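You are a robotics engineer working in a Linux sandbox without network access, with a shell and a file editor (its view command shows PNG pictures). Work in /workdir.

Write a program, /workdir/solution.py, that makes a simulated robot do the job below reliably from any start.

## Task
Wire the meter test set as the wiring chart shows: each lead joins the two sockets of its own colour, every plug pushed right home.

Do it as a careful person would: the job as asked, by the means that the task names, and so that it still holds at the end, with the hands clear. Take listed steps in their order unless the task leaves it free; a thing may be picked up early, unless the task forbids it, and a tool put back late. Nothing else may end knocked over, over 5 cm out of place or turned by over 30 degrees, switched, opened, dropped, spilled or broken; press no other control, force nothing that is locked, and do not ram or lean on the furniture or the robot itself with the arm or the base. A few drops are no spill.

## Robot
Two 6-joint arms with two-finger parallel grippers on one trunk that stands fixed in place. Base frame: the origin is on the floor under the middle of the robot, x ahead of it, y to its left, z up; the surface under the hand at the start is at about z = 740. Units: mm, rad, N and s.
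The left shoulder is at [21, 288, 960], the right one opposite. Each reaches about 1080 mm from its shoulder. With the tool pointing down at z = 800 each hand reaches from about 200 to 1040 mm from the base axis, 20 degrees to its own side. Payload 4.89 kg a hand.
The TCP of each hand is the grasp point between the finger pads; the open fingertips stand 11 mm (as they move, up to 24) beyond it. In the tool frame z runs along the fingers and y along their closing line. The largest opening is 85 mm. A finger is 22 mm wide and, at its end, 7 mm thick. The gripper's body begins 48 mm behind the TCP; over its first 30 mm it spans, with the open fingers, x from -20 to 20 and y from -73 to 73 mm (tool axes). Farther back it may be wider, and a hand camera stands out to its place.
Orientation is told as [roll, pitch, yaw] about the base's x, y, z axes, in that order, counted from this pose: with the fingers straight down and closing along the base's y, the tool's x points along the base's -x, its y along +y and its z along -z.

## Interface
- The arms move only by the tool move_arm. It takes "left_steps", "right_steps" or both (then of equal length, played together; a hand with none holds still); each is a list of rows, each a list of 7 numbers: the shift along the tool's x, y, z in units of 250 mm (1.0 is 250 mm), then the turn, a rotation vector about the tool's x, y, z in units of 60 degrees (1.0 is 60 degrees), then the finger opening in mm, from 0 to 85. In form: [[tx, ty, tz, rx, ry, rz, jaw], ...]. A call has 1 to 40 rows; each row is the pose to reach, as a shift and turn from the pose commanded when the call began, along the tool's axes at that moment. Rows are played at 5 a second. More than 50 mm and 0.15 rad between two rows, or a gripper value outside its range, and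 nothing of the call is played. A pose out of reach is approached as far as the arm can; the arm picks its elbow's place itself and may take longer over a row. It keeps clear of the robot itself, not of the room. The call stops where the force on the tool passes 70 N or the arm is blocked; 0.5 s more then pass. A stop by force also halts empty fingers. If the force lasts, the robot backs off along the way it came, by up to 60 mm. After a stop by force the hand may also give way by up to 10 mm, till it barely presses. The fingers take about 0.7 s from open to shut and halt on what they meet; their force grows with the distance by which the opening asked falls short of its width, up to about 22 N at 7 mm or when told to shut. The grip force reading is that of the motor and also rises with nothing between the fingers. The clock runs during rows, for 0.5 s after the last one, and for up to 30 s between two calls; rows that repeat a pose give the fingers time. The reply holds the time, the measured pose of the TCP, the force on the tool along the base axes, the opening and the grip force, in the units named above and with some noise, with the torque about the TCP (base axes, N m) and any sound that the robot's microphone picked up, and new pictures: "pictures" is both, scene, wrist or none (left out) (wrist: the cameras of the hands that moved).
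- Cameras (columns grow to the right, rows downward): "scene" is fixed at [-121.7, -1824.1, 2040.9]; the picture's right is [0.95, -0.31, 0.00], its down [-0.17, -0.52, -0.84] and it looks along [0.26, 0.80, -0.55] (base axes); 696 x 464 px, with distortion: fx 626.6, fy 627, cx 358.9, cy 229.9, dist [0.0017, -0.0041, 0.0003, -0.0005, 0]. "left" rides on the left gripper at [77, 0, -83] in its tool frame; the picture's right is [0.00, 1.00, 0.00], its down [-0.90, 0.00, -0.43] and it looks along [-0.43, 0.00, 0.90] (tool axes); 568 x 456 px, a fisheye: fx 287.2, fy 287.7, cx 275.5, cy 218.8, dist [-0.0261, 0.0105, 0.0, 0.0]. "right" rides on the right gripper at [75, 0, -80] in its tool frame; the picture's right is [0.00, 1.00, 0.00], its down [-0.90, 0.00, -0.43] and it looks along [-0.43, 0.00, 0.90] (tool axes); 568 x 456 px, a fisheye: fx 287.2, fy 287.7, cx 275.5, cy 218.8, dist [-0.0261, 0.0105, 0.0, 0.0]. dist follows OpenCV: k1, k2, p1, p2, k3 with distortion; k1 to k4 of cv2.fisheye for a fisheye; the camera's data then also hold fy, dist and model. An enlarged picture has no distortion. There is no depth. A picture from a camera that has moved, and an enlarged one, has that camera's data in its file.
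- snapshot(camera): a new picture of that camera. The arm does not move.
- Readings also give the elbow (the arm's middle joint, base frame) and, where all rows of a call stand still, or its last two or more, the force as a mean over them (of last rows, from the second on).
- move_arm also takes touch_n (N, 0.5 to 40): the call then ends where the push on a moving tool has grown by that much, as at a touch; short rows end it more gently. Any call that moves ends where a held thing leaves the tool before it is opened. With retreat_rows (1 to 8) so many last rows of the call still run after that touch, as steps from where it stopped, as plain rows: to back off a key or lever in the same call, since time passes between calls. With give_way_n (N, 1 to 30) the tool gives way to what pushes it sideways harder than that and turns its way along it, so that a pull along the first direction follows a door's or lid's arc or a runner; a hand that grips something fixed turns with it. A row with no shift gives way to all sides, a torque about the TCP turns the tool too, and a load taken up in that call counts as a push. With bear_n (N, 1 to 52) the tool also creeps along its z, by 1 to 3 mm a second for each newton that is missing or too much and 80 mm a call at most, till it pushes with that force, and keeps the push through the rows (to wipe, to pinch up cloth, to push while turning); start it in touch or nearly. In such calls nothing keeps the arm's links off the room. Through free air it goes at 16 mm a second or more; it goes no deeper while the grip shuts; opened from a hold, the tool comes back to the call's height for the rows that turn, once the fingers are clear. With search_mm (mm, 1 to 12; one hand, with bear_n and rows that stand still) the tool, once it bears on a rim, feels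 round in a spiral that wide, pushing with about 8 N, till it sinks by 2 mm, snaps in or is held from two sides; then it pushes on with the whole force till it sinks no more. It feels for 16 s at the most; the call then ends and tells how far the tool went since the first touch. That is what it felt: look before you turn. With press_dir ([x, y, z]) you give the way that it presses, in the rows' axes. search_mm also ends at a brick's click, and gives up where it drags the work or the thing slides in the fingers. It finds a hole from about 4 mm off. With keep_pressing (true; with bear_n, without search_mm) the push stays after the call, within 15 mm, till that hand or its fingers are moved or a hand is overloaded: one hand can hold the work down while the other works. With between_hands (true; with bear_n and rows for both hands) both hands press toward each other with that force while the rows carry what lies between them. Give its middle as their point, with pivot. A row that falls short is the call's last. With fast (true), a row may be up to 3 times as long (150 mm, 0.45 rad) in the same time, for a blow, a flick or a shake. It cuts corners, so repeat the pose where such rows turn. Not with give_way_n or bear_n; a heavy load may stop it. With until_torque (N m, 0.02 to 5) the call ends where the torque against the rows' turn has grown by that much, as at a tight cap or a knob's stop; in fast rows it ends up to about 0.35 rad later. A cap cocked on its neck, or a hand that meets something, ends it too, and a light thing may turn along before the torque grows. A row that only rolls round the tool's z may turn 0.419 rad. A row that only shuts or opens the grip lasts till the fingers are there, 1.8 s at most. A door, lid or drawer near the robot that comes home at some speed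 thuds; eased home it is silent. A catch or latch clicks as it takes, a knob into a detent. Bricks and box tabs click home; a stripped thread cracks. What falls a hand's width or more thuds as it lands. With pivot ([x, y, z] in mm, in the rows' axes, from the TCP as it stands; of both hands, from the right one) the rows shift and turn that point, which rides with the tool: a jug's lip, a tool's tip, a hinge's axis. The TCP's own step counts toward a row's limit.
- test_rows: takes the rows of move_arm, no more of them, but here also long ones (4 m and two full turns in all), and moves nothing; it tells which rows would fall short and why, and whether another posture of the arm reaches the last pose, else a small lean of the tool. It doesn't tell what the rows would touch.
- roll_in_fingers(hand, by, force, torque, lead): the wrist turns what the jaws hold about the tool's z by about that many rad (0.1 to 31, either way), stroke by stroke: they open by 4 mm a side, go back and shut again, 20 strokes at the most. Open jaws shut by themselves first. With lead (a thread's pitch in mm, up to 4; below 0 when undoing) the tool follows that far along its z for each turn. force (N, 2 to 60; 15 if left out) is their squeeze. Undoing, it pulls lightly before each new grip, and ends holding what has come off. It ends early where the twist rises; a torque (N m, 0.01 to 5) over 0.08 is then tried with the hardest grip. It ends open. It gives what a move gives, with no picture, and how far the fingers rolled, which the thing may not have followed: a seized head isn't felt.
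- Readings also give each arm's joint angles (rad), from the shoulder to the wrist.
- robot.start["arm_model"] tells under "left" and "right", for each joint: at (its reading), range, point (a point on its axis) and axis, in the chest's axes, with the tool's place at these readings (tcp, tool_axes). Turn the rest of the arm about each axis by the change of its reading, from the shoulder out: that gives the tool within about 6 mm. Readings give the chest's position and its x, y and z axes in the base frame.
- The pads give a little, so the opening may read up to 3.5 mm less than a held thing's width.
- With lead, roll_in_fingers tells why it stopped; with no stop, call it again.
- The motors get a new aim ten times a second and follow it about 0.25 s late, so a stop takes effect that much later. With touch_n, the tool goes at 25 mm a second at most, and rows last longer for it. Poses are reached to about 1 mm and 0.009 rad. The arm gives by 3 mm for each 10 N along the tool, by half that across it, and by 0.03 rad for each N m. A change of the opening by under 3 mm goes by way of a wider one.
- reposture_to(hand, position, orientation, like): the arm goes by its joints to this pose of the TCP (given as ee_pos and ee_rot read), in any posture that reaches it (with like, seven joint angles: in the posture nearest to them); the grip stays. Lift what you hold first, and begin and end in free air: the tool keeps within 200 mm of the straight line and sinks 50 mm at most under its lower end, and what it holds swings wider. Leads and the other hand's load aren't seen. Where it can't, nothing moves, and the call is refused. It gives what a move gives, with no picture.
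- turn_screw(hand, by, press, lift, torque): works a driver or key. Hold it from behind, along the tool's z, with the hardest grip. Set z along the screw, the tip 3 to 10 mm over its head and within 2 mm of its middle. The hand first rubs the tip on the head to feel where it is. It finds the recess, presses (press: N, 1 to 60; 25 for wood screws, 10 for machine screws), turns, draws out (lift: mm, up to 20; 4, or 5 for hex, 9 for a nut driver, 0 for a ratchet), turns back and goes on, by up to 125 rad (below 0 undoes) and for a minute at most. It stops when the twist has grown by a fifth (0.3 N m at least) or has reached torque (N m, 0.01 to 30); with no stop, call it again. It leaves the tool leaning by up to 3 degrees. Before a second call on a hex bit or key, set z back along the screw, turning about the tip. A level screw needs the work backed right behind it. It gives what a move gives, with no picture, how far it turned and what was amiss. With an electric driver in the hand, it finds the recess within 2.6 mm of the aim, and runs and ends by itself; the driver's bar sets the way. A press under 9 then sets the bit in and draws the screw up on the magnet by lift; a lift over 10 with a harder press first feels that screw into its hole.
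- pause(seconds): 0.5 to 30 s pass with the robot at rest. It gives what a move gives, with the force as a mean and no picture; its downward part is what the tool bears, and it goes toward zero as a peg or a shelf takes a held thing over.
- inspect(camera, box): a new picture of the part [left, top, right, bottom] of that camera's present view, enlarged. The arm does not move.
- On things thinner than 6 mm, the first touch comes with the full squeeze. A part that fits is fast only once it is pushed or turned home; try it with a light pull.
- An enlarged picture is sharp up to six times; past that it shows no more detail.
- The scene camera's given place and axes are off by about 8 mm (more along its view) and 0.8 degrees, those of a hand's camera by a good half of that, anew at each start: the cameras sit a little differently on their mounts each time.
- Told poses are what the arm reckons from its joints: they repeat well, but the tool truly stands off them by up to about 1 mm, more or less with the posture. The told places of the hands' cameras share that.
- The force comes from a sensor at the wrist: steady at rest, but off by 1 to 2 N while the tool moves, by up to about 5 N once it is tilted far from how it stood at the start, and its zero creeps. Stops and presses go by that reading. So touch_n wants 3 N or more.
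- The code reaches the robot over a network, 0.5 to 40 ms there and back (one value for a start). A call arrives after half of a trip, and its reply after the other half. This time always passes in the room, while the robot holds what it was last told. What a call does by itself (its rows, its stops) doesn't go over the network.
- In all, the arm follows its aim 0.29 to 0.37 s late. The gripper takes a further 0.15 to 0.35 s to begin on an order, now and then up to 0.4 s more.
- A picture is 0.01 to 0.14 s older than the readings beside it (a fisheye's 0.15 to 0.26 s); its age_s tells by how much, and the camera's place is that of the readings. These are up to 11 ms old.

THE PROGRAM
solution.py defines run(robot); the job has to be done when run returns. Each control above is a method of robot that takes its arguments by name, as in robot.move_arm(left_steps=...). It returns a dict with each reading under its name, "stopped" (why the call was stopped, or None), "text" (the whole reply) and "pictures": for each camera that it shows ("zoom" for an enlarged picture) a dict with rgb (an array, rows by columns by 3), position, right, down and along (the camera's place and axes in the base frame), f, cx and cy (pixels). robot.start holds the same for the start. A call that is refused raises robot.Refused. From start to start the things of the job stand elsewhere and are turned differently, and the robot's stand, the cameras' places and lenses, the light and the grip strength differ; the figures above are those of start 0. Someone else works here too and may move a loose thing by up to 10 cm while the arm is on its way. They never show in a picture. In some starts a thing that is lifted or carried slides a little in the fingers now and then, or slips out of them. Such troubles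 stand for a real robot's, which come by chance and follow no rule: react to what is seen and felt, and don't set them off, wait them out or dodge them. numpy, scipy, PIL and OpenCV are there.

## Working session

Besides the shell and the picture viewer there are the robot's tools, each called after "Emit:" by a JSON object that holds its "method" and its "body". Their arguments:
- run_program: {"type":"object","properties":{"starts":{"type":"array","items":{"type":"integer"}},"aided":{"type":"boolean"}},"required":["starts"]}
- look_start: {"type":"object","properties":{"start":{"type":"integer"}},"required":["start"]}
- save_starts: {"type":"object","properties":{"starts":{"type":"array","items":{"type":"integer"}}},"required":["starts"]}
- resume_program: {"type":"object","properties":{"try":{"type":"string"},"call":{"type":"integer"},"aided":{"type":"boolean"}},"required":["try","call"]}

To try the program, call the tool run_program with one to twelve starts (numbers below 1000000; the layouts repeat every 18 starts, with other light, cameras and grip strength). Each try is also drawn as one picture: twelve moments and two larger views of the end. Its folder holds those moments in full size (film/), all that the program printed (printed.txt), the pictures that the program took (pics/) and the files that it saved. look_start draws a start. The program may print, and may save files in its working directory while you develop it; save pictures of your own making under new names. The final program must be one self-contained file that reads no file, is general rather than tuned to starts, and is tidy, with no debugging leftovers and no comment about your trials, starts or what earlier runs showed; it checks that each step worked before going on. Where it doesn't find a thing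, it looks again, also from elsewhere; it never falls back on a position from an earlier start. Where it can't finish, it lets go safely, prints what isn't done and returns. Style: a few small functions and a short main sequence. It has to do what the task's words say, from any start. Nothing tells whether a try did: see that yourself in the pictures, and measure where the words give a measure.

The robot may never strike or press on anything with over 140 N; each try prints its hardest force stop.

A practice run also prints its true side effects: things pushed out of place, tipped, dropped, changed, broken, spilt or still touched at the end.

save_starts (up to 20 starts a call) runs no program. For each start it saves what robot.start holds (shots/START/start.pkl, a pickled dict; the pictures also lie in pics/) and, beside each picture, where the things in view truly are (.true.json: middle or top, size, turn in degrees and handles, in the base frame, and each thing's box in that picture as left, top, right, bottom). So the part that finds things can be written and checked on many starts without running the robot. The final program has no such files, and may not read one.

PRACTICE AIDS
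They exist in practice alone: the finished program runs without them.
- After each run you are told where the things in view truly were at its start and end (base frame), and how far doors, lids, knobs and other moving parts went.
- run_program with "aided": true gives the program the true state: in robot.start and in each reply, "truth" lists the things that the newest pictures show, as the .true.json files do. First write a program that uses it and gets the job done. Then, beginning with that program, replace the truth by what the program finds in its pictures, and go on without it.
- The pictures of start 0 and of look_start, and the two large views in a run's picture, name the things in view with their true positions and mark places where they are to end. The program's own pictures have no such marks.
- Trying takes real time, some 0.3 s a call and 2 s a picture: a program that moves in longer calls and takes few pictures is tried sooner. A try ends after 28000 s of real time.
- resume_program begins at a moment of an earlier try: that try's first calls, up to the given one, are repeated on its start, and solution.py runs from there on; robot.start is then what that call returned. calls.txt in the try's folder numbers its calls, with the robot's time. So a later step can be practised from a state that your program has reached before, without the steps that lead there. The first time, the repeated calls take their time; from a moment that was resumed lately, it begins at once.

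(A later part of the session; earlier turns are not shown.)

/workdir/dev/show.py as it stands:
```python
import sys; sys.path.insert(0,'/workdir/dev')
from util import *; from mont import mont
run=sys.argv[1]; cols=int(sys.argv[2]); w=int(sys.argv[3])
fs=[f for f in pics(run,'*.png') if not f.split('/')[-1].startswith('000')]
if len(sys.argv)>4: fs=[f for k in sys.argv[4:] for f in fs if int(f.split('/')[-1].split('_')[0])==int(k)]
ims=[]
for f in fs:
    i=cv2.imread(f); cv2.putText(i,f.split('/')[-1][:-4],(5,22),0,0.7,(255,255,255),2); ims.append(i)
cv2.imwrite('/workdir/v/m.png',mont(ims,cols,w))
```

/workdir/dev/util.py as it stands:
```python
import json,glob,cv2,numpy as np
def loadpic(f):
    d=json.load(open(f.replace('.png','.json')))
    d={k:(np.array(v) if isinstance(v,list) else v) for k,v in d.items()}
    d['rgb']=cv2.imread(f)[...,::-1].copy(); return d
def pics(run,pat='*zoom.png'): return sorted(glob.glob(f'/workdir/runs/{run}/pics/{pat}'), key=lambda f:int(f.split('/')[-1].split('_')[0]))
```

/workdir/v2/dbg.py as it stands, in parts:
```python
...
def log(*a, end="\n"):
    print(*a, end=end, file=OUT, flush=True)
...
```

View /workdir/runs/010_start0/film.png

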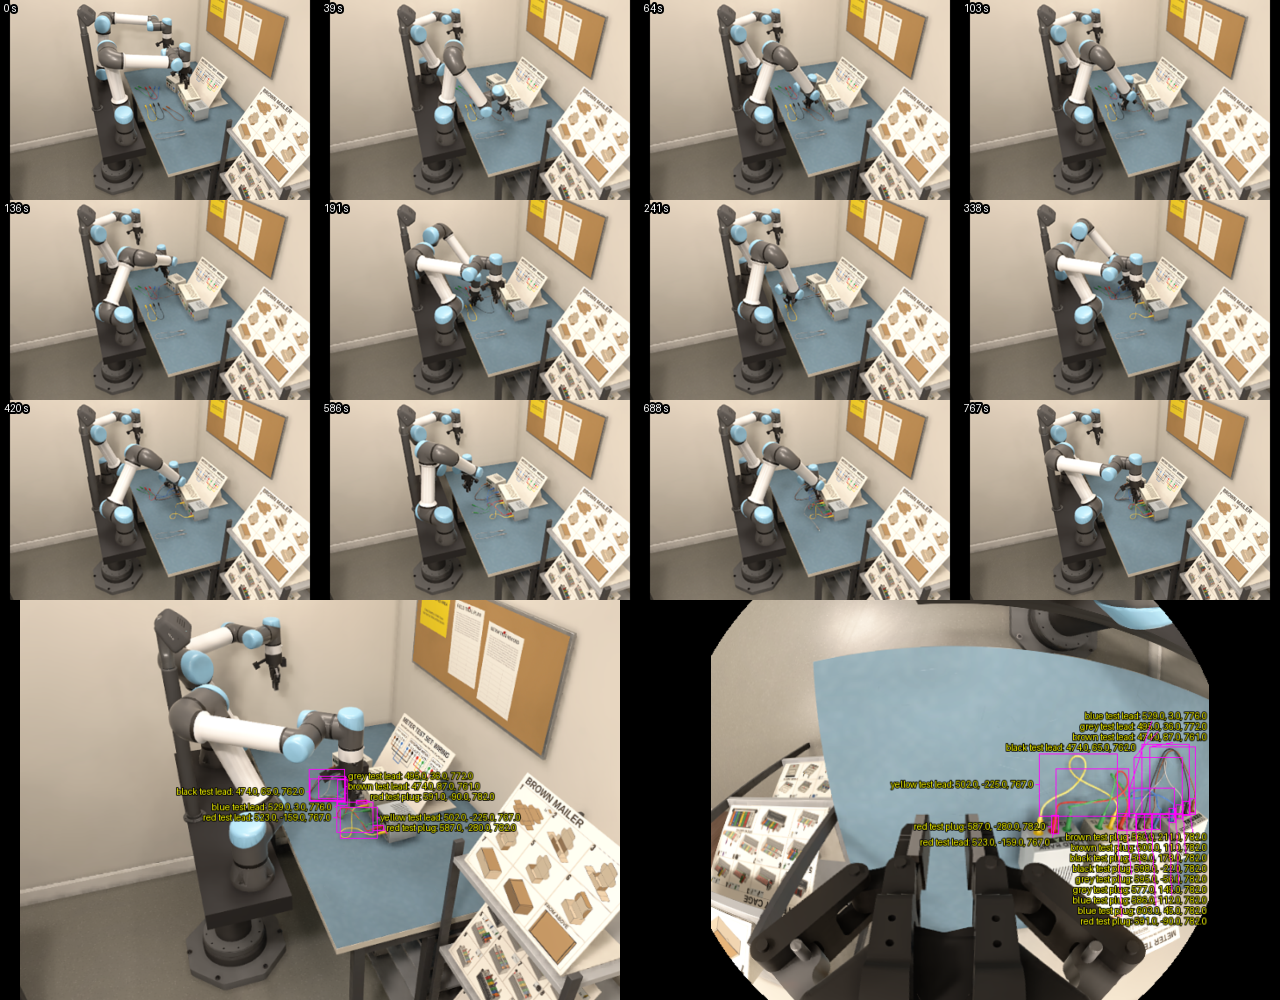

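```bash
cd /workdir && cat > dev/lg.sh <<'EOF'
#!/bin/bash
# compact log
sed -E 's/\[stopped in row [0-9]+ \((left|right) hand\): the force on the tool changed by as much as was asked[^]]*\]/[T]/g; s/array//g; s/  +/ /g' /workdir/runs/$1/log.txt | tr -d "'" | awk 'BEGIN{RS="";} {gsub(/\n/," "); print}'
EOF
chmod +x dev/lg.sh; dev/lg.sh 010_start5; echo; dev/lg.sh 010_start13 | grep -v "^BROWN\|^YELLOW"; echo;  dev/lg.sh 010_start14 | grep "^BLACK\|^GREY\|PRESS\|meter 0"
```

```text
meter 0.97 source 0.97 load 0.96 left [4, 4, 4, 7, 7, 7, 3] [-7.2 -4.9 -6.7] 0.06 [778.5 90.1 782.7 -0.1] [745.6 306.9 783.7 0. ] [ 781.1 -131.9 782. -0. ] right [3, 3, 3, 7, 7, 7, 4] [-0. 1.2 -7.9] 0.05 [778.3 91.8 781.3 -0.1] [744.7 308.5 783. 0. ] [ 780.2 -130.3 781.6 -0. ]
BROWN 0 t53 c32 S r 91 [(0.90, 635, 109, 90), (0.87, 675, 109, 90)] | H l (0.99, ([2., 2.]), 0) room [19.5 19.5] [T] down 0.4 open 21 held 0.74 [ 0.1 -0.7 0. ] p1 jaw 11.5 [-0.8 0. 0. ]  -> meter panel 0.65 [-0. 0.3 0. ] held 0.69 [ 0.9 -1.1 0.4] p1 jaw 11.5 [-0.3 -0.1 0.3] search [19.2 -0.1 -0.2] True roll 0.00 panel 0.88 [ 0.3 -0.3 0.1] gap 0.66 -0.7 snap
BROWN 0 t92 c54 S l 109 [(0.92, 636, 111, 59)] | H l (0.96, ([2.5, 1.5]), 0) room [19.5 19.5] [T] down 0.2 open 21 held 0.74 [-0.1 0.7 0.4] p0 jaw 11.5 [-0.2 -0.3 -0.6]  -> source panel 0.62 [-0.1 0.2 0.3] held 0.69 [ 1.1 -0.6 0.1] p-0 jaw 11.5 [-0.5 0.4 -0.3] search [19.6 0.4 -0.6] True roll 0.00 panel 0.87 [ 0.1 0.1 -0.3] gap 0.68 -0.6 snap
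BLACK 0 t131 c75 S l 111 [(0.93, 566, 115, 90), (0.74, 607, 115, 90)] | H l (0.84, ([1. , 2.5]), 0) room [19.5 19.5] [T] down 0.4 open 21 held 0.67 [0.4 0.8 0.1] p1 jaw 11.5 [ 0.4 0.1 -0.7]  -> meter panel 0.67 [-0. 0.3 -0.1] held 0.65 [ 0.8 -0.9 0.1] p1 jaw 11.5 [-0.4 -0.4 0.4] search [19.3 -0.7 -0.7] True roll 0.00 panel 0.86 [-0.1 -0.3 0.1] gap 0.57 -0.6 snap
BLACK 0 t174 c96 S l 115 [(0.90, 562, 117, 100)] | H l (0.90, ([1.5, 1.5]), 2) room [17. 19.5] [T] down 2.7 open 20 held 0.68 [ 1.5 1.4 -2.9] p1 jaw 11.5 [ 0.1 -0.4 -0.6]  -> source panel 0.61 [-0.4 0.1 0.2] held 0.67 [ 2.4 -1.4 -2.8] p0 jaw 11.5 [ 0.6 -0.5 0.1] search [21.2 -0.1 -0.1] True roll 0.00 panel 0.83 [ 0.2 -0.2 -0.1] gap 0.61 -0.7 snap
YELLOW 0 t211 c117 S l 117 [(0.99, 538, 116, 90), (0.99, 498, 116, 90)] | H l (1.00, ([1.5, 2. ]), 0) room [19.5 19.5] [T] down 0.5 open 21 held 0.70 [-0.3 1.1 -0.2] p1 jaw 11.5 [-0.5 -0.3 -0.5]  -> meter panel 0.68 [-0.1 -0.1 -0.1] held 0.67 [ 0.5 -1.3 -0.3] p1 jaw 11.5 [-0.7 -0.5 -0.2] search [19.7 -0.1 -0.6] True roll 0.00 panel 0.88 [ 0.5 0. -0. ] gap 0.65 -0.5 snap
YELLOW 0 t250 c138 S l 116 [(0.87, 495, 116, 110)] | H r (0.99, ([1. , 2.5]), -4) room [19.5 19.5] [T] down -0.2 open 21 held 0.72 [ 1.8 0.7 -1.4] p1 jaw 11.5 [-0.2 -0.8 -0.1]  -> load panel 0.65 [ 0.1 -0.4 0.3] held 0.74 [ 1.2 -0.6 -1.3] p1 jaw 11.5 [-0.4 -0.5 0.4] search [19.4 0.8 -0.4] True roll 0.00 panel 0.85 [-0.3 0.3 -0.3] gap 0.63 -0.6 snap
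BLUE 0 t292 c160 S r 85 [] S l 421 [(1.00, 655, 450, 110), (0.99, 693, 463, 110)] | H l (0.98, ([0.5, 2. ]), 0) room [19.5 19.5] [T] down 0.3 open 21 held 0.61 [ 1.9 1.3 -0.7] p0 jaw 11.5 [ 0.4 -1.8 -1.5]  -> source panel 0.48 [ 0.6 -0.2 -0.8] held 0.62 [ 2. -1.2 -0.1] p1 jaw 11.5 [-0.4 -0.7 0.1] search [20.1 0.1 0.3] True roll 0.00 panel 0.79 [ 0.2 -0.2 1. ] gap 0.77 -0.9 snap
BLUE 0 t338 c184 S l 450 [(0.99, 693, 464, 110)] DRAG l [710. 414.8] (1.00, ([714.5, 403.8])) [T] down 0.6 open 12 set down [512.6 244.5] [T]  BLUE 1 t356 c196 S l 450 [(0.98, 693, 464, 110)] DRAG l [709. 419.8] (1.00, ([705. , 431.8])) [T] down 0.5 open 12 set down [512.6 244.5] [T]  BLUE 2 t376 c208 S l 450 [(0.99, 692, 465, 110)] DRAG l [707. 423.8] (1.00, ([704.5, 432.8])) [T] down -0.3 open 12 set down [512.6 244.5] [T]  BLUE 3 t395 c220 S l 450 [(0.99, 692, 464, 110)] DRAG l [708. 420.8] (1.00, ([704. , 433.3])) [T] down -0.3 open 12 set down [512.6 244.5] [T]  BLUE 4 t421 c232 S l 450 [(0.83, 600, 377, 119)] | H l (0.95, ([2., 1.]), 4) room [19.5 7.5] [T] down 2.1 open 18 held 0.68 [ 0.5 1.3 -1.2] p4 jaw 11.5 [ 6.5 -4. -5.1]  -> meter panel 0.59 [-0.3 0.2 -0. ] held 0.69 [ 0.8 -0.7 -0.5] p4 jaw 11.5 [-0.5 0.2 -0.1] search [14.5 0.9 -0.4] False roll 0.45 panel 0.75 [0.1 0.1 0.1] gap 0.67 -0.4 snap
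RED 0 t460 c253 S l 377 [(0.99, 566, 435, 90), (0.99, 608, 434, 90)] | H l (1.00, ([1.5, 0.5]), 0) room [19.5 19.5] [T] down 0.4 open 21 held 0.74 [ 0.7 0.1 -0.1] p1 jaw 11.5 [-0.3 -0.7 -0.9]  -> meter panel 0.65 [ 0.1 0.1 -0. ] held 0.70 [ 1.9 -1.1 -0.1] p1 jaw 11.5 [-0.1 -1. 0.7] search [18.4 0.3 -2.1] True roll 0.00 panel 0.82 [ 0. -0.4 -0. ] gap 0.59 -0.1 snap
RED 0 t505 c274 S l 306 [(0.91, 580, 374, 110)] DRAG l [595. 322.6] (1.00, ([598.5, 307.6])) [T] down 0.6 open 12 set down [549.3 93.1]  RED 1 t534 c287 S l 306 [(0.96, 552, 167, 119)] | H r (1.00, ([0. , 3.5]), -2) room [19.5 19.5] [T] down -1.2 open 21 held 0.66 [ 3.3 0.5 -2. ] p0 jaw 12.0 [ 0.7 -0.8 0.2]  -> load panel 0.43 [-0.1 0.1 0.1] held 0.64 [ 1.8 -0.6 -0.9] p1 jaw 12.0 [ 0.1 -0.3 0.6] search [20.3 0.3 -0.5] True roll 0.00 panel 0.80 [ 0.6 -0.2 -0. ] gap 0.63 -0.7 snap
GREEN 0 t582 c309 S l 119 [] S l 421 [(0.85, 491, 428, 90), (0.85, 531, 424, 80)] | H l (1.00, ([1.5, 0. ]), 4) room [19.5 19.5] [T] down 0.1 open 21 held 0.63 [1.5 1.2 0. ] p0 jaw 11.5 [-0.2 -0.9 -1. ]  -> meter panel 0.49 [-0.4 0.4 0.2] held 0.58 [ 3.2 -0.8 -1.2] p-0 jaw 11.5 [-0.5 -0.4 -0.3] search [18.5 0. -0.8] False roll 0.00 panel 0.75 [ 0.4 -0.3 -0.2] gap 0.67 0.1 snap
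GREEN 0 t628 c333 S l 238 [(0.95, 518, 306, 119)] | H l (1.00, ([1.5, 2. ]), -2) room [19.5 19.5] [T] down 0.2 open 21 held 0.72 [0.4 1.1 0.2] p0 jaw 11.5 [-0.5 -0.7 -0.4]  -> load panel 0.45 [ 1.4 -0.3 0.4] held 0.69 [ 0.4 -1.1 0.6] p0 jaw 11.5 [-0.6 -0.7 -0.2] search [16.1 0.9 -0.5] True roll 0.15 panel 0.75 [-1.1 0.1 -0.6] gap 0.61 -0.3 snap
GREY 0 t669 c354 S l 152 [] S l 420 [] S r -259 [(0.92, 623, -305, 330), (0.91, 642, -270, 330)] | H r (0.92, ([0.5, 1. ]), 2) room [19.5 19.5] [T] down 0.0 open 21 held 0.69 [-0.3 -0.4 -1.5] p1 jaw 11.5 [ 0.1 -0.5 -0.9]  -> meter panel 0.55 [0.4 0.1 0.1] held 0.64 [-1. 0.3 -1.6] p1 jaw 11.5 [-0.1 0.4 0.3] search [17.2 0.2 -1.2] True roll 0.00 panel 0.74 [-0. -0.1 -0. ] gap 0.57 -0.6 snap
GREY 0 t714 c380 S r -158 [(0.77, 613, -218, 270), (0.48, 712, 32, 50)] | H l (0.93, ([ 0. , -0.5]), 4) room [19.5 19.5] [T] down 0.5 open 21 held 0.68 [-0.2 0.7 0.1] p1 jaw 12.0 [-0.9 -1. -0.5]  -> source panel 0.56 [-0.7 -0.2 -0.2] held 0.62 [-0.7 -0.7 0.1] p0 jaw 12.0 [-0.4 -1.5 1.3] search [15.9 0.7 -0.4] False roll 0.00 panel 0.75 [0.4 0.3 0.1] gap 0.51 2.8  PRESS 15 panel 0.74 [-0.3 -0. -0. ] gap 0.58 -0.4 snap panel 0.74 [ 0. -0.1 -0. ] gap 0.67 -0.5 snap panel 0.74 [ 0.3 -0.1 0.1] gap 0.58 -0.1 snap panel 0.74 [ 0.1 -0. 0. ] gap 0.52 -0.3 snap panel 0.71 [-0.2 0.1 -0.1] gap 0.46 -0.3 snap panel 0.75 [-0.1 0.3 0. ] gap 0.67 0.2 snap panel 0.74 [-0.1 -0.4 0.1] gap 0.58 -0.1 snap panel 0.75 [-0.1 0.3 0. ] gap 0.54 -0.1 snap panel 0.74 [ 0.3 -0.2 -0. ] gap 0.58 -0.3 snap panel 0.74 [-0.1 0.1 -0.1] gap 0.61 -0.4 snap panel 0.75 [-0.2 -0.2 0. ] gap 0.58 -0.1 snap panel 0.75 [ 0.2 -0. -0.1] gap 0.68 0.4 snap panel 0.75 [ 0.1 -0.1 0.3] gap 0.64 -0.5 snap panel 0.73 [ 0.3 0. -0.2] gap 0.60 -0.3 snap panel 0.73 [-0.1 -0.5 -0.2] gap 0.68 -0.3 snap

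meter 0.97 source 0.97 load 0.91 left [4, 4, 4, 7, 7, 7, 3] [-7.2 -2.6 -5.5] 0.05 [594.8 -57. 782.2 -0.1] [578. 166.4 782.3 0. ] [ 590.8 -269.8 782.9 0. ] right [3, 3, 3, 7, 7, 7, 4] [ 1.9 -0.2 -11.3] 0.09 [595.6 -57. 781.5 -0.1] [578.5 166. 781.6 0. ] [ 591.8 -269.5 781.7 0. ]
BLACK 0 t131 c75 S l -32 [(0.61, 468, 33, 29), (0.53, 446, 117, 29)] S l 273 [(0.57, 447, 114, 29)] S r -406 [] | H r (0.82, ([1., 1.]), 2) room [19.5 19.5] [T] down 0.2 open 21 held 0.72 [ 0.4 -0.3 -0.5] p2 jaw 11.5 [ 0. -0.4 -0.1]  -> meter panel 0.64 [ 0.1 -0.4 0.1] held 0.68 [ 1.1 0.4 -1. ] p2 jaw 11.5 [-0.9 -0.4 0.7] search [19. 0.1 -1. ] True roll 0.00 panel 0.86 [ 0.1 0.1 -0.1] gap 0.56 -0.2 snap
BLACK 0 t181 c101 S r 33 [(0.53, 447, 114, 29)] S r -56 [(0.51, 448, 114, 29)] S l 273 [(0.61, 455, 117, 29)] S r -406 [] | H l (0.68, ([-3.5, 0. ]), -2) room [7.5 7.5] DRAG l [410.8 87.2] (1.00, ([415.3, 94.2])) [T] down 0.0 open 12 set down [370.5 157.9]  BLACK 1 t219 c124 S l 273 [(0.68, 394, 179, 70)] S l -11 [(0.83, 396, 179, 70)] | H l (0.91, ([-0.5, 0.5]), 0) room [19.5 11. ] [T] down -0.6 open 18 held 0.58 [ 4.5 0. -0. ] p0 jaw 11.5 [ 0.4 0.2 -0.9]  -> source panel 0.50 [-0.2 -0.1 0. ] held 0.51 [ 7.4 0.3 -3.2] p-3 jaw 11.5 [0.1 0.1 0.4] search [16.6 0.2 -1.7] False roll 0.00 panel 0.81 [ 0.1 0.1 -0.1] gap 0.54 6.0  PRESS 15 panel 0.81 [-0. -0.2 -0. ] gap 0.51 0.3 snap
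BLUE 0 t356 c197 S r -53 [] S l 273 [(0.85, 483, 186, 110), (0.85, 446, 180, 110)] | H l (0.94, ([-1.5, 2.5]), -4) room [19.5 19.5] [T] down -0.1 open 21 held 0.64 [ 0.4 0.2 -0.4] p-0 jaw 11.5 [-0.2 0.7 -2. ]  -> source panel 0.46 [0.2 0.2 0.2] held 0.62 [-0.7 -0.3 0.7] p0 jaw 11.5 [0.5 0.5 0.1] search [18.7 0.4 -0.4] True roll 0.00 panel 0.78 [-0.1 -0.1 -0.2] gap 0.69 -0.5 snap
BLUE 0 t405 c221 S l 180 [(0.94, 484, 190, 80)] | H l (0.92, ([-0.5, 1. ]), -2) room [7.5 7.5] DRAG l [473.8 92.3] (0.75, ([457.8, 92.8])) [T] down 0.5 open 12 set down [348. 42.6] [T]  BLUE 1 t428 c235 S l 180 [(0.95, 484, 190, 80)] | H l (0.92, ([0.5, 1.5]), -2) room [7.5 7.5] [T] down 2.4 open 15 held 0.70 [-1.3 0.4 -3.2] p0 jaw 12.0 [ 0.9 0.5 -2. ]  -> meter panel 0.53 [-0.4 0. 0. ] held 0.68 [-2.5 -0.1 -2.6] p-1 jaw 12.0 [ 1. 0.2 -0.2] search [19.9 1.1 -1.3] True roll 0.15 panel 0.70 [0.1 0.1 0. ] gap 0.62 -0.6 snap
RED 0 t466 c256 S l 190 [(0.96, 389, 318, 100), (0.89, 427, 329, 100)] | H l (1.00, ([ 0. , -1.5]), 4) room [19.5 19.5] [T] down -0.1 open 21 held 0.65 [ 1. 0.2 -0.8] p0 jaw 11.5 [ 0.5 0.4 -1.3]  -> meter panel 0.52 [ 0.4 0.1 -0. ] held 0.58 [-0.3 -0.2 -0.7] p0 jaw 11.5 [0.4 0.1 0.7] search [19.2 0.1 -0.9] True roll 0.00 panel 0.75 [-0. -0.1 0. ] gap 0.61 -0.6 snap
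RED 0 t508 c277 S l 159 [(0.99, 404, 255, 110)] | H l (1.00, ([-1. , -0.5]), 0) room [19.5 19.5] [T] down 0.0 open 21 [stopped in row 5 (left hand): the held thing left the tool; the commanded pose is now the measured one] no plug, jaw 0.0
RED 1 t528 c288 S l 159 [(0.94, 414, 241, 110)] | H l (1.00, ([ 0. , -1.5]), -2) room [19.5 19.5] [T] down -0.1 open 21 held 0.61 [1.4 0.1 0.2] p0 jaw 11.5 [ 0.7 0.2 -1.7]  -> load panel 0.33 [-0.7 0.3 -0.6] held 0.64 [ 0.4 -0.5 0.4] p0 jaw 11.5 [ 0.7 -0.2 0.5] search [19.9 0. -1.2] True roll 0.00 panel 0.65 [-0.4 -0.1 0.2] gap 0.57 -0.9 snap
GREEN 0 t573 c309 S l -19 [] S l 273 [(0.96, 338, 272, 80), (0.93, 298, 277, 80)] | H l (1.00, ([ 0. , -0.5]), 2) room [19.5 19.5] [T] down -1.0 open 21 held 0.65 [-0.3 0.4 -0.3] p0 jaw 11.5 [ 0.1 -0.4 -1.4]  -> meter panel 0.38 [ 1.4 0. -0.1] held 0.59 [-1.3 -0.2 0.1] p0 jaw 11.5 [ 0.7 0.5 -0.1] search [17.6 1. -1.5] True roll 0.00 panel 0.69 [-0.8 -0.1 0.1] gap 0.54 -0.2 snap
GREEN 0 t622 c332 S l 91 [(1.00, 329, 151, 119)] | H r (0.99, ([ 0.5, -0.5]), 0) room [19.5 19.5] [T] down 0.2 open 21 held 0.71 [ 1.6 -0.4 -0.6] p1 jaw 12.0 [ 0.4 -0.7 0.5]  -> load panel 0.47 [-0.9 0.2 1. ] held 0.71 [ 1.8 0.3 -2. ] p2 jaw 11.5 [-0.5 -0.7 1. ] search [21. 0.3 0.3] True roll 0.00 panel 0.74 [ 0.8 0.1 -1. ] gap 0.75 -0.4 snap
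GREY 0 t666 c354 S r 14 [] S l 273 [] S r -406 [(0.78, 399, -451, 350), (0.78, 403, -411, 350)] | H r (0.93, ([ 1.5, -0.5]), 4) room [19.5 19.5] [T] down 0.2 open 21 held 0.71 [-0.9 0.2 -0.8] p1 jaw 11.5 [-0.8 -0.2 0.7]  -> meter panel 0.55 [ 0.3 -0.2 -0. ] held 0.64 [-0.2 -0. -1.2] p1 jaw 11.5 [-0.7 -0.4 1. ] search [19.3 -0. -0.5] True roll 0.00 panel 0.73 [-0.1 0. 0. ] gap 0.62 -0.5 snap
GREY 0 t717 c381 S r -306 [(0.87, 399, -364, 270), (0.48, 430, -109, 50)] | H r (0.93, ([1.5, 1.5]), -2) room [19.5 19.5] [T] down 0.1 open 21 held 0.69 [-0.5 -0. -0.2] p1 jaw 11.5 [-0.6 -0.6 0.9]  -> source panel 0.48 [1.3 0.5 0. ] held 0.60 [0.1 0.1 0.2] p0 jaw 12.0 [-0.8 -0.4 1.2] search [18.8 0.6 -0.3] True roll 0.00 panel 0.73 [-0.6 0.1 0.1] gap 0.63 -0.3 snap panel 0.74 [-0.1 0.2 0.1] gap 0.69 -0.3 snap panel 0.72 [ 0.4 -0.5 -0.1] gap 0.61 0.6 snap panel 0.73 [-0.3 0.4 0. ] gap 0.61 -0.4 snap panel 0.73 [ 0.6 0. -0. ] gap 0.71 1.8 snap PRESS 15 panel 0.73 [-0.1 -0.1 -0.1] gap 0.71 -0.4 snap panel 0.74 [-0.4 -0.1 0.1] gap 0.76 -0.3 snap panel 0.75 [-0. 0.5 -0. ] gap 0.68 -0.2 snap panel 0.75 [-0.1 -0.4 -0.1] gap 0.63 -0.2 snap panel 0.74 [ 0.3 0.3 -0. ] gap 0.65 -0.4 snap panel 0.75 [ 0.2 -0.1 0. ] gap 0.67 -0.3 snap panel 0.76 [0.1 0.1 0. ] gap 0.67 -0.2 snap panel 0.75 [ 0.3 -0.2 -0.2] gap 0.71 -0.5 snap panel 0.74 [-0. -0.1 0.1] gap 0.76 -0.5 snap panel 0.76 [ 0.4 -0.1 -0. ] gap 0.69 -0.3 snap panel 0.74 [ 0.2 -0.1 0.1] gap 0.68 0.8 snap

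meter 0.96 source 0.97 load 0.93 left [4, 4, 4, 7, 7, 7, 3] [-8.4 -0.1 1.7] 0.07 [592.1 -56.9 781.1 0. ] [614.5 171.6 781.2 0.2] [ 577.8 -258.8 781.2 -0.1] right [3, 3, 3, 7, 7, 7, 4] [-1. -5.3 1.1] 0.10 [592. -57.2 781.2 0. ] [614.1 171.3 781.3 0.2] [ 577.4 -259.2 781.5 -0.1]
BLACK 0 t128 c75 S l -27 [(0.88, 367, -42, 90), (0.82, 409, -36, 80)] | H l (0.86, ([0. , 2.5]), 2) room [19.5 19.5] [T] down -0.2 open 21 held 0.63 [-0. -0.3 -1.1] p0 jaw 12.2 [ 0.6 -0.2 0.2]  -> meter panel 0.61 [ 0.3 -0. -0.1] held 0.68 [-0.3 0.8 -1. ] p0 jaw 12.2 [0.3 0.4 0.7] search [19.3 0.1 -0.1] True roll 0.00 panel 0.84 [-0.2 -0. 0.1] gap 0.57 -0.3 snap
BLACK 0 t165 c96 S l -36 [(0.89, 362, -42, 110)] | H l (0.92, ([-0.5, 1.5]), 0) room [15.5 19.5] [T] down 4.9 open 18 [stopped in row 3 (left hand): the held thing left the tool; the commanded pose is now the measured one] no plug, jaw 0.0
BLACK 1 t182 c107 S l -36 [(0.71, 362, -36, 119)] S r -361 [] S l 318 [] | H l (0.92, ([ 0.5, -2. ]), -4) room [17. 19.5] [T] down -0.2 open 20 held 0.59 [ 5.2 -1.1 -1.5] p-1 jaw 11.5 [ 0.8 -0.4 0.4]  -> source panel 0.49 [-0. -0. -0.3] held 0.52 [ 5.6 1. -1.8] p-1 jaw 11.5 [0.1 0.5 0.3] search [18. -0. -1.] False roll 0.00 panel 0.83 [-0.5 -0.3 0.2] gap 0.57 -0.3 snap
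GREY 0 t558 c311 S r 24 [] S l 273 [(0.48, 559, 197, 50)] S r -406 [(0.93, 504, -422, 20), (0.93, 517, -460, 20)] | H r (0.93, ([-0.5, 0. ]), 0) room [19.5 19.5] [T] down -0.2 open 21 held 0.66 [-2.4 -0.3 0.6] p0 jaw 11.5 [ 0. 1.1 -1.6]  -> meter panel 0.60 [ 0.1 -0.1 0.2] held 0.61 [-2.2 -0.3 0.3] p0 jaw 11.5 [-0.4 0.7 -1.1] search [18.7 0.1 0.2] True roll 0.00 panel 0.73 [-0.2 -0.1 -0.2] gap 0.52 -0.5 snap
GREY 0 t605 c338 S r -306 [(0.90, 499, -402, 280)] | H r (0.93, ([ 2.5, -1. ]), 2) room [19.5 19.5] [T] down -1.0 open 21 held 0.65 [-1.2 0.8 -0.5] p1 jaw 11.5 [-0.1 0.2 -1.2]  -> source panel 0.56 [-0.3 -0. 0. ] held 0.56 [-0.7 -0. -0.1] p-0 jaw 12.2 [ 0.7 1.3 -0.7] search [19.3 1. 0. ] True roll 0.00 panel 0.73 [0.3 0.3 0. ] gap 0.49 -0.3 snap panel 0.76 [ 0.2 0.1 -0. ] gap 0.64 -0.2 snap panel 0.72 [-0.1 -0.1 0.1] gap 0.58 0.1 snap panel 0.73 [-0. -0.2 -0.1] gap 0.50 -0.4 snap panel 0.71 [-0. -0.1 0. ] gap 0.64 -0.1 snap panel 0.75 [-0.1 0. 0. ] gap 0.69 -0.4 snap panel 0.74 [ 0.2 -0.1 0. ] gap 0.60 -0.2 snap panel 0.74 [0.1 0.1 0. ] gap 0.51 0.1 snap panel 0.73 [-0.3 0.1 -0. ] gap 0.53 -0.2 snap panel 0.72 [ 0.2 -0.1 0. ] gap 0.58 -0.4 snap panel 0.74 [-0.3 0.3 -0.1] gap 0.58 -0.1 snap panel 0.75 [-0.1 -0.1 -0. ] gap 0.62 -0.3 snap panel 0.73 [-0.5 0.2 -0. ] gap 0.65 -0.6 snap panel 0.74 [ 0.1 -0. 0. ] gap 0.64 -0.7 snap panel 0.73 [-0. 0.2 -0. ] gap 0.64 -0.4 snap
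```

```bash
cd /workdir; cp solution.py v2/keep_010.py; cat runs/010_start0/printed.txt | head; ls runs/010_start0 runs/010_start0/film; tail -5 runs/010_start0/calls.txt | cut -c1-300
```

```text
retries: blue green green green green
runs/010_start0:
calls.txt
film
film.png
log.txt
pics
printed.txt
solution.py
state102.pkl
state131.pkl
state153.pkl
state174.pkl
state198.pkl
state211.pkl
state233.pkl
state254.pkl
state275.pkl
state279.pkl
state283.pkl
state295.pkl
state309.pkl
state32.pkl
state330.pkl
state351.pkl
state374.pkl
state53.pkl
state81.pkl

runs/010_start0/film:
00_0s.png
01_39s.png
02_64s.png
03_103s.png
04_136s.png
05_191s.png
06_241s.png
07_338s.png
08_420s.png
09_586s.png
10_688s.png
11_767s.png
420 762.2 s move_arm
421 762.2 s inspect
422 764.0 s move_arm
423 764.0 s inspect
424 766.9 s move_arm
```

```bash
cd /workdir && ls runs/*/pics/*scene* | head -20; ls v; ls runs/010_start0/pics | head; ls runs/002_start1/pics runs/003_start0/pics | head -40
```

```text
runs/002_start1/pics/000_scene.json
runs/002_start1/pics/000_scene.png
runs/003_start0/pics/000_scene.json
runs/003_start0/pics/000_scene.png
runs/004_start1/pics/000_scene.json
runs/004_start1/pics/000_scene.png
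runs/004_start10/pics/000_scene.json
runs/004_start10/pics/000_scene.png
runs/004_start12/pics/000_scene.json
runs/004_start12/pics/000_scene.png
runs/004_start13/pics/000_scene.json
runs/004_start13/pics/000_scene.png
runs/004_start2/pics/000_scene.json
runs/004_start2/pics/000_scene.png
runs/004_start4/pics/000_scene.json
runs/004_start4/pics/000_scene.png
runs/004_start5/pics/000_scene.json
runs/004_start5/pics/000_scene.png
runs/004_start7/pics/000_scene.json
runs/004_start7/pics/000_scene.png
m.png
scene0.png
scene1.png
scene2.png
000_left.json
000_left.png
000_right.json
000_right.png
000_scene.json
000_scene.png
003_left.json
003_left.png
006_zoom.json
006_zoom.png
runs/002_start1/pics:
000_left.json
000_left.png
000_right.json
000_right.png
000_scene.json
000_scene.png

runs/003_start0/pics:
000_left.json
000_left.png
000_right.json
000_right.png
000_scene.json
000_scene.png
003_left.json
003_left.png
004_left.json
004_left.png
005_zoom.json
005_zoom.png
007_left.json
007_left.png
008_zoom.json
008_zoom.png
012_left.json
012_left.png
013_zoom.json
013_zoom.png
014_zoom.json
014_zoom.png
```

```bash
cd /workdir && python3 dev/show.py 003_start0 3 560 3 4 5 7 8 12
```

```text
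(no output)
```

View /workdir/v/m.png

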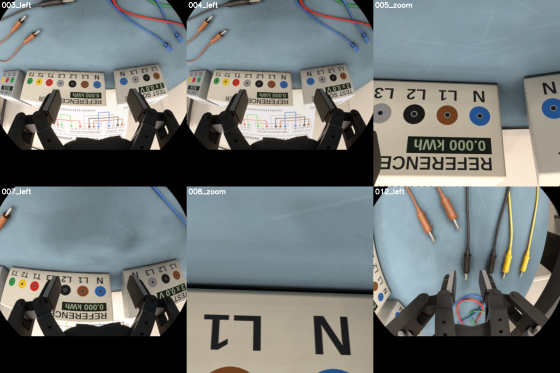

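```bash
cd /workdir && python3 -c "
import cv2
a=cv2.imread('runs/010_start0/pics/003_left.png')[::-1,::-1]
b=cv2.imread('start0/pics/000_scene.png')
b=cv2.imread('runs/010_start0/film/00_0s.png'); print(b.shape)
b=cv2.resize(b[150:260,400:520],None,fx=6,fy=6,interpolation=cv2.INTER_CUBIC)
a=cv2.resize(a,None,fx=660/456,fy=660/456,interpolation=cv2.INTER_CUBIC)
import numpy as np
cv2.imwrite('v/m.png',np.hstack([a[:660],b[:660]]))"
```

```text
(400, 640, 3)
```

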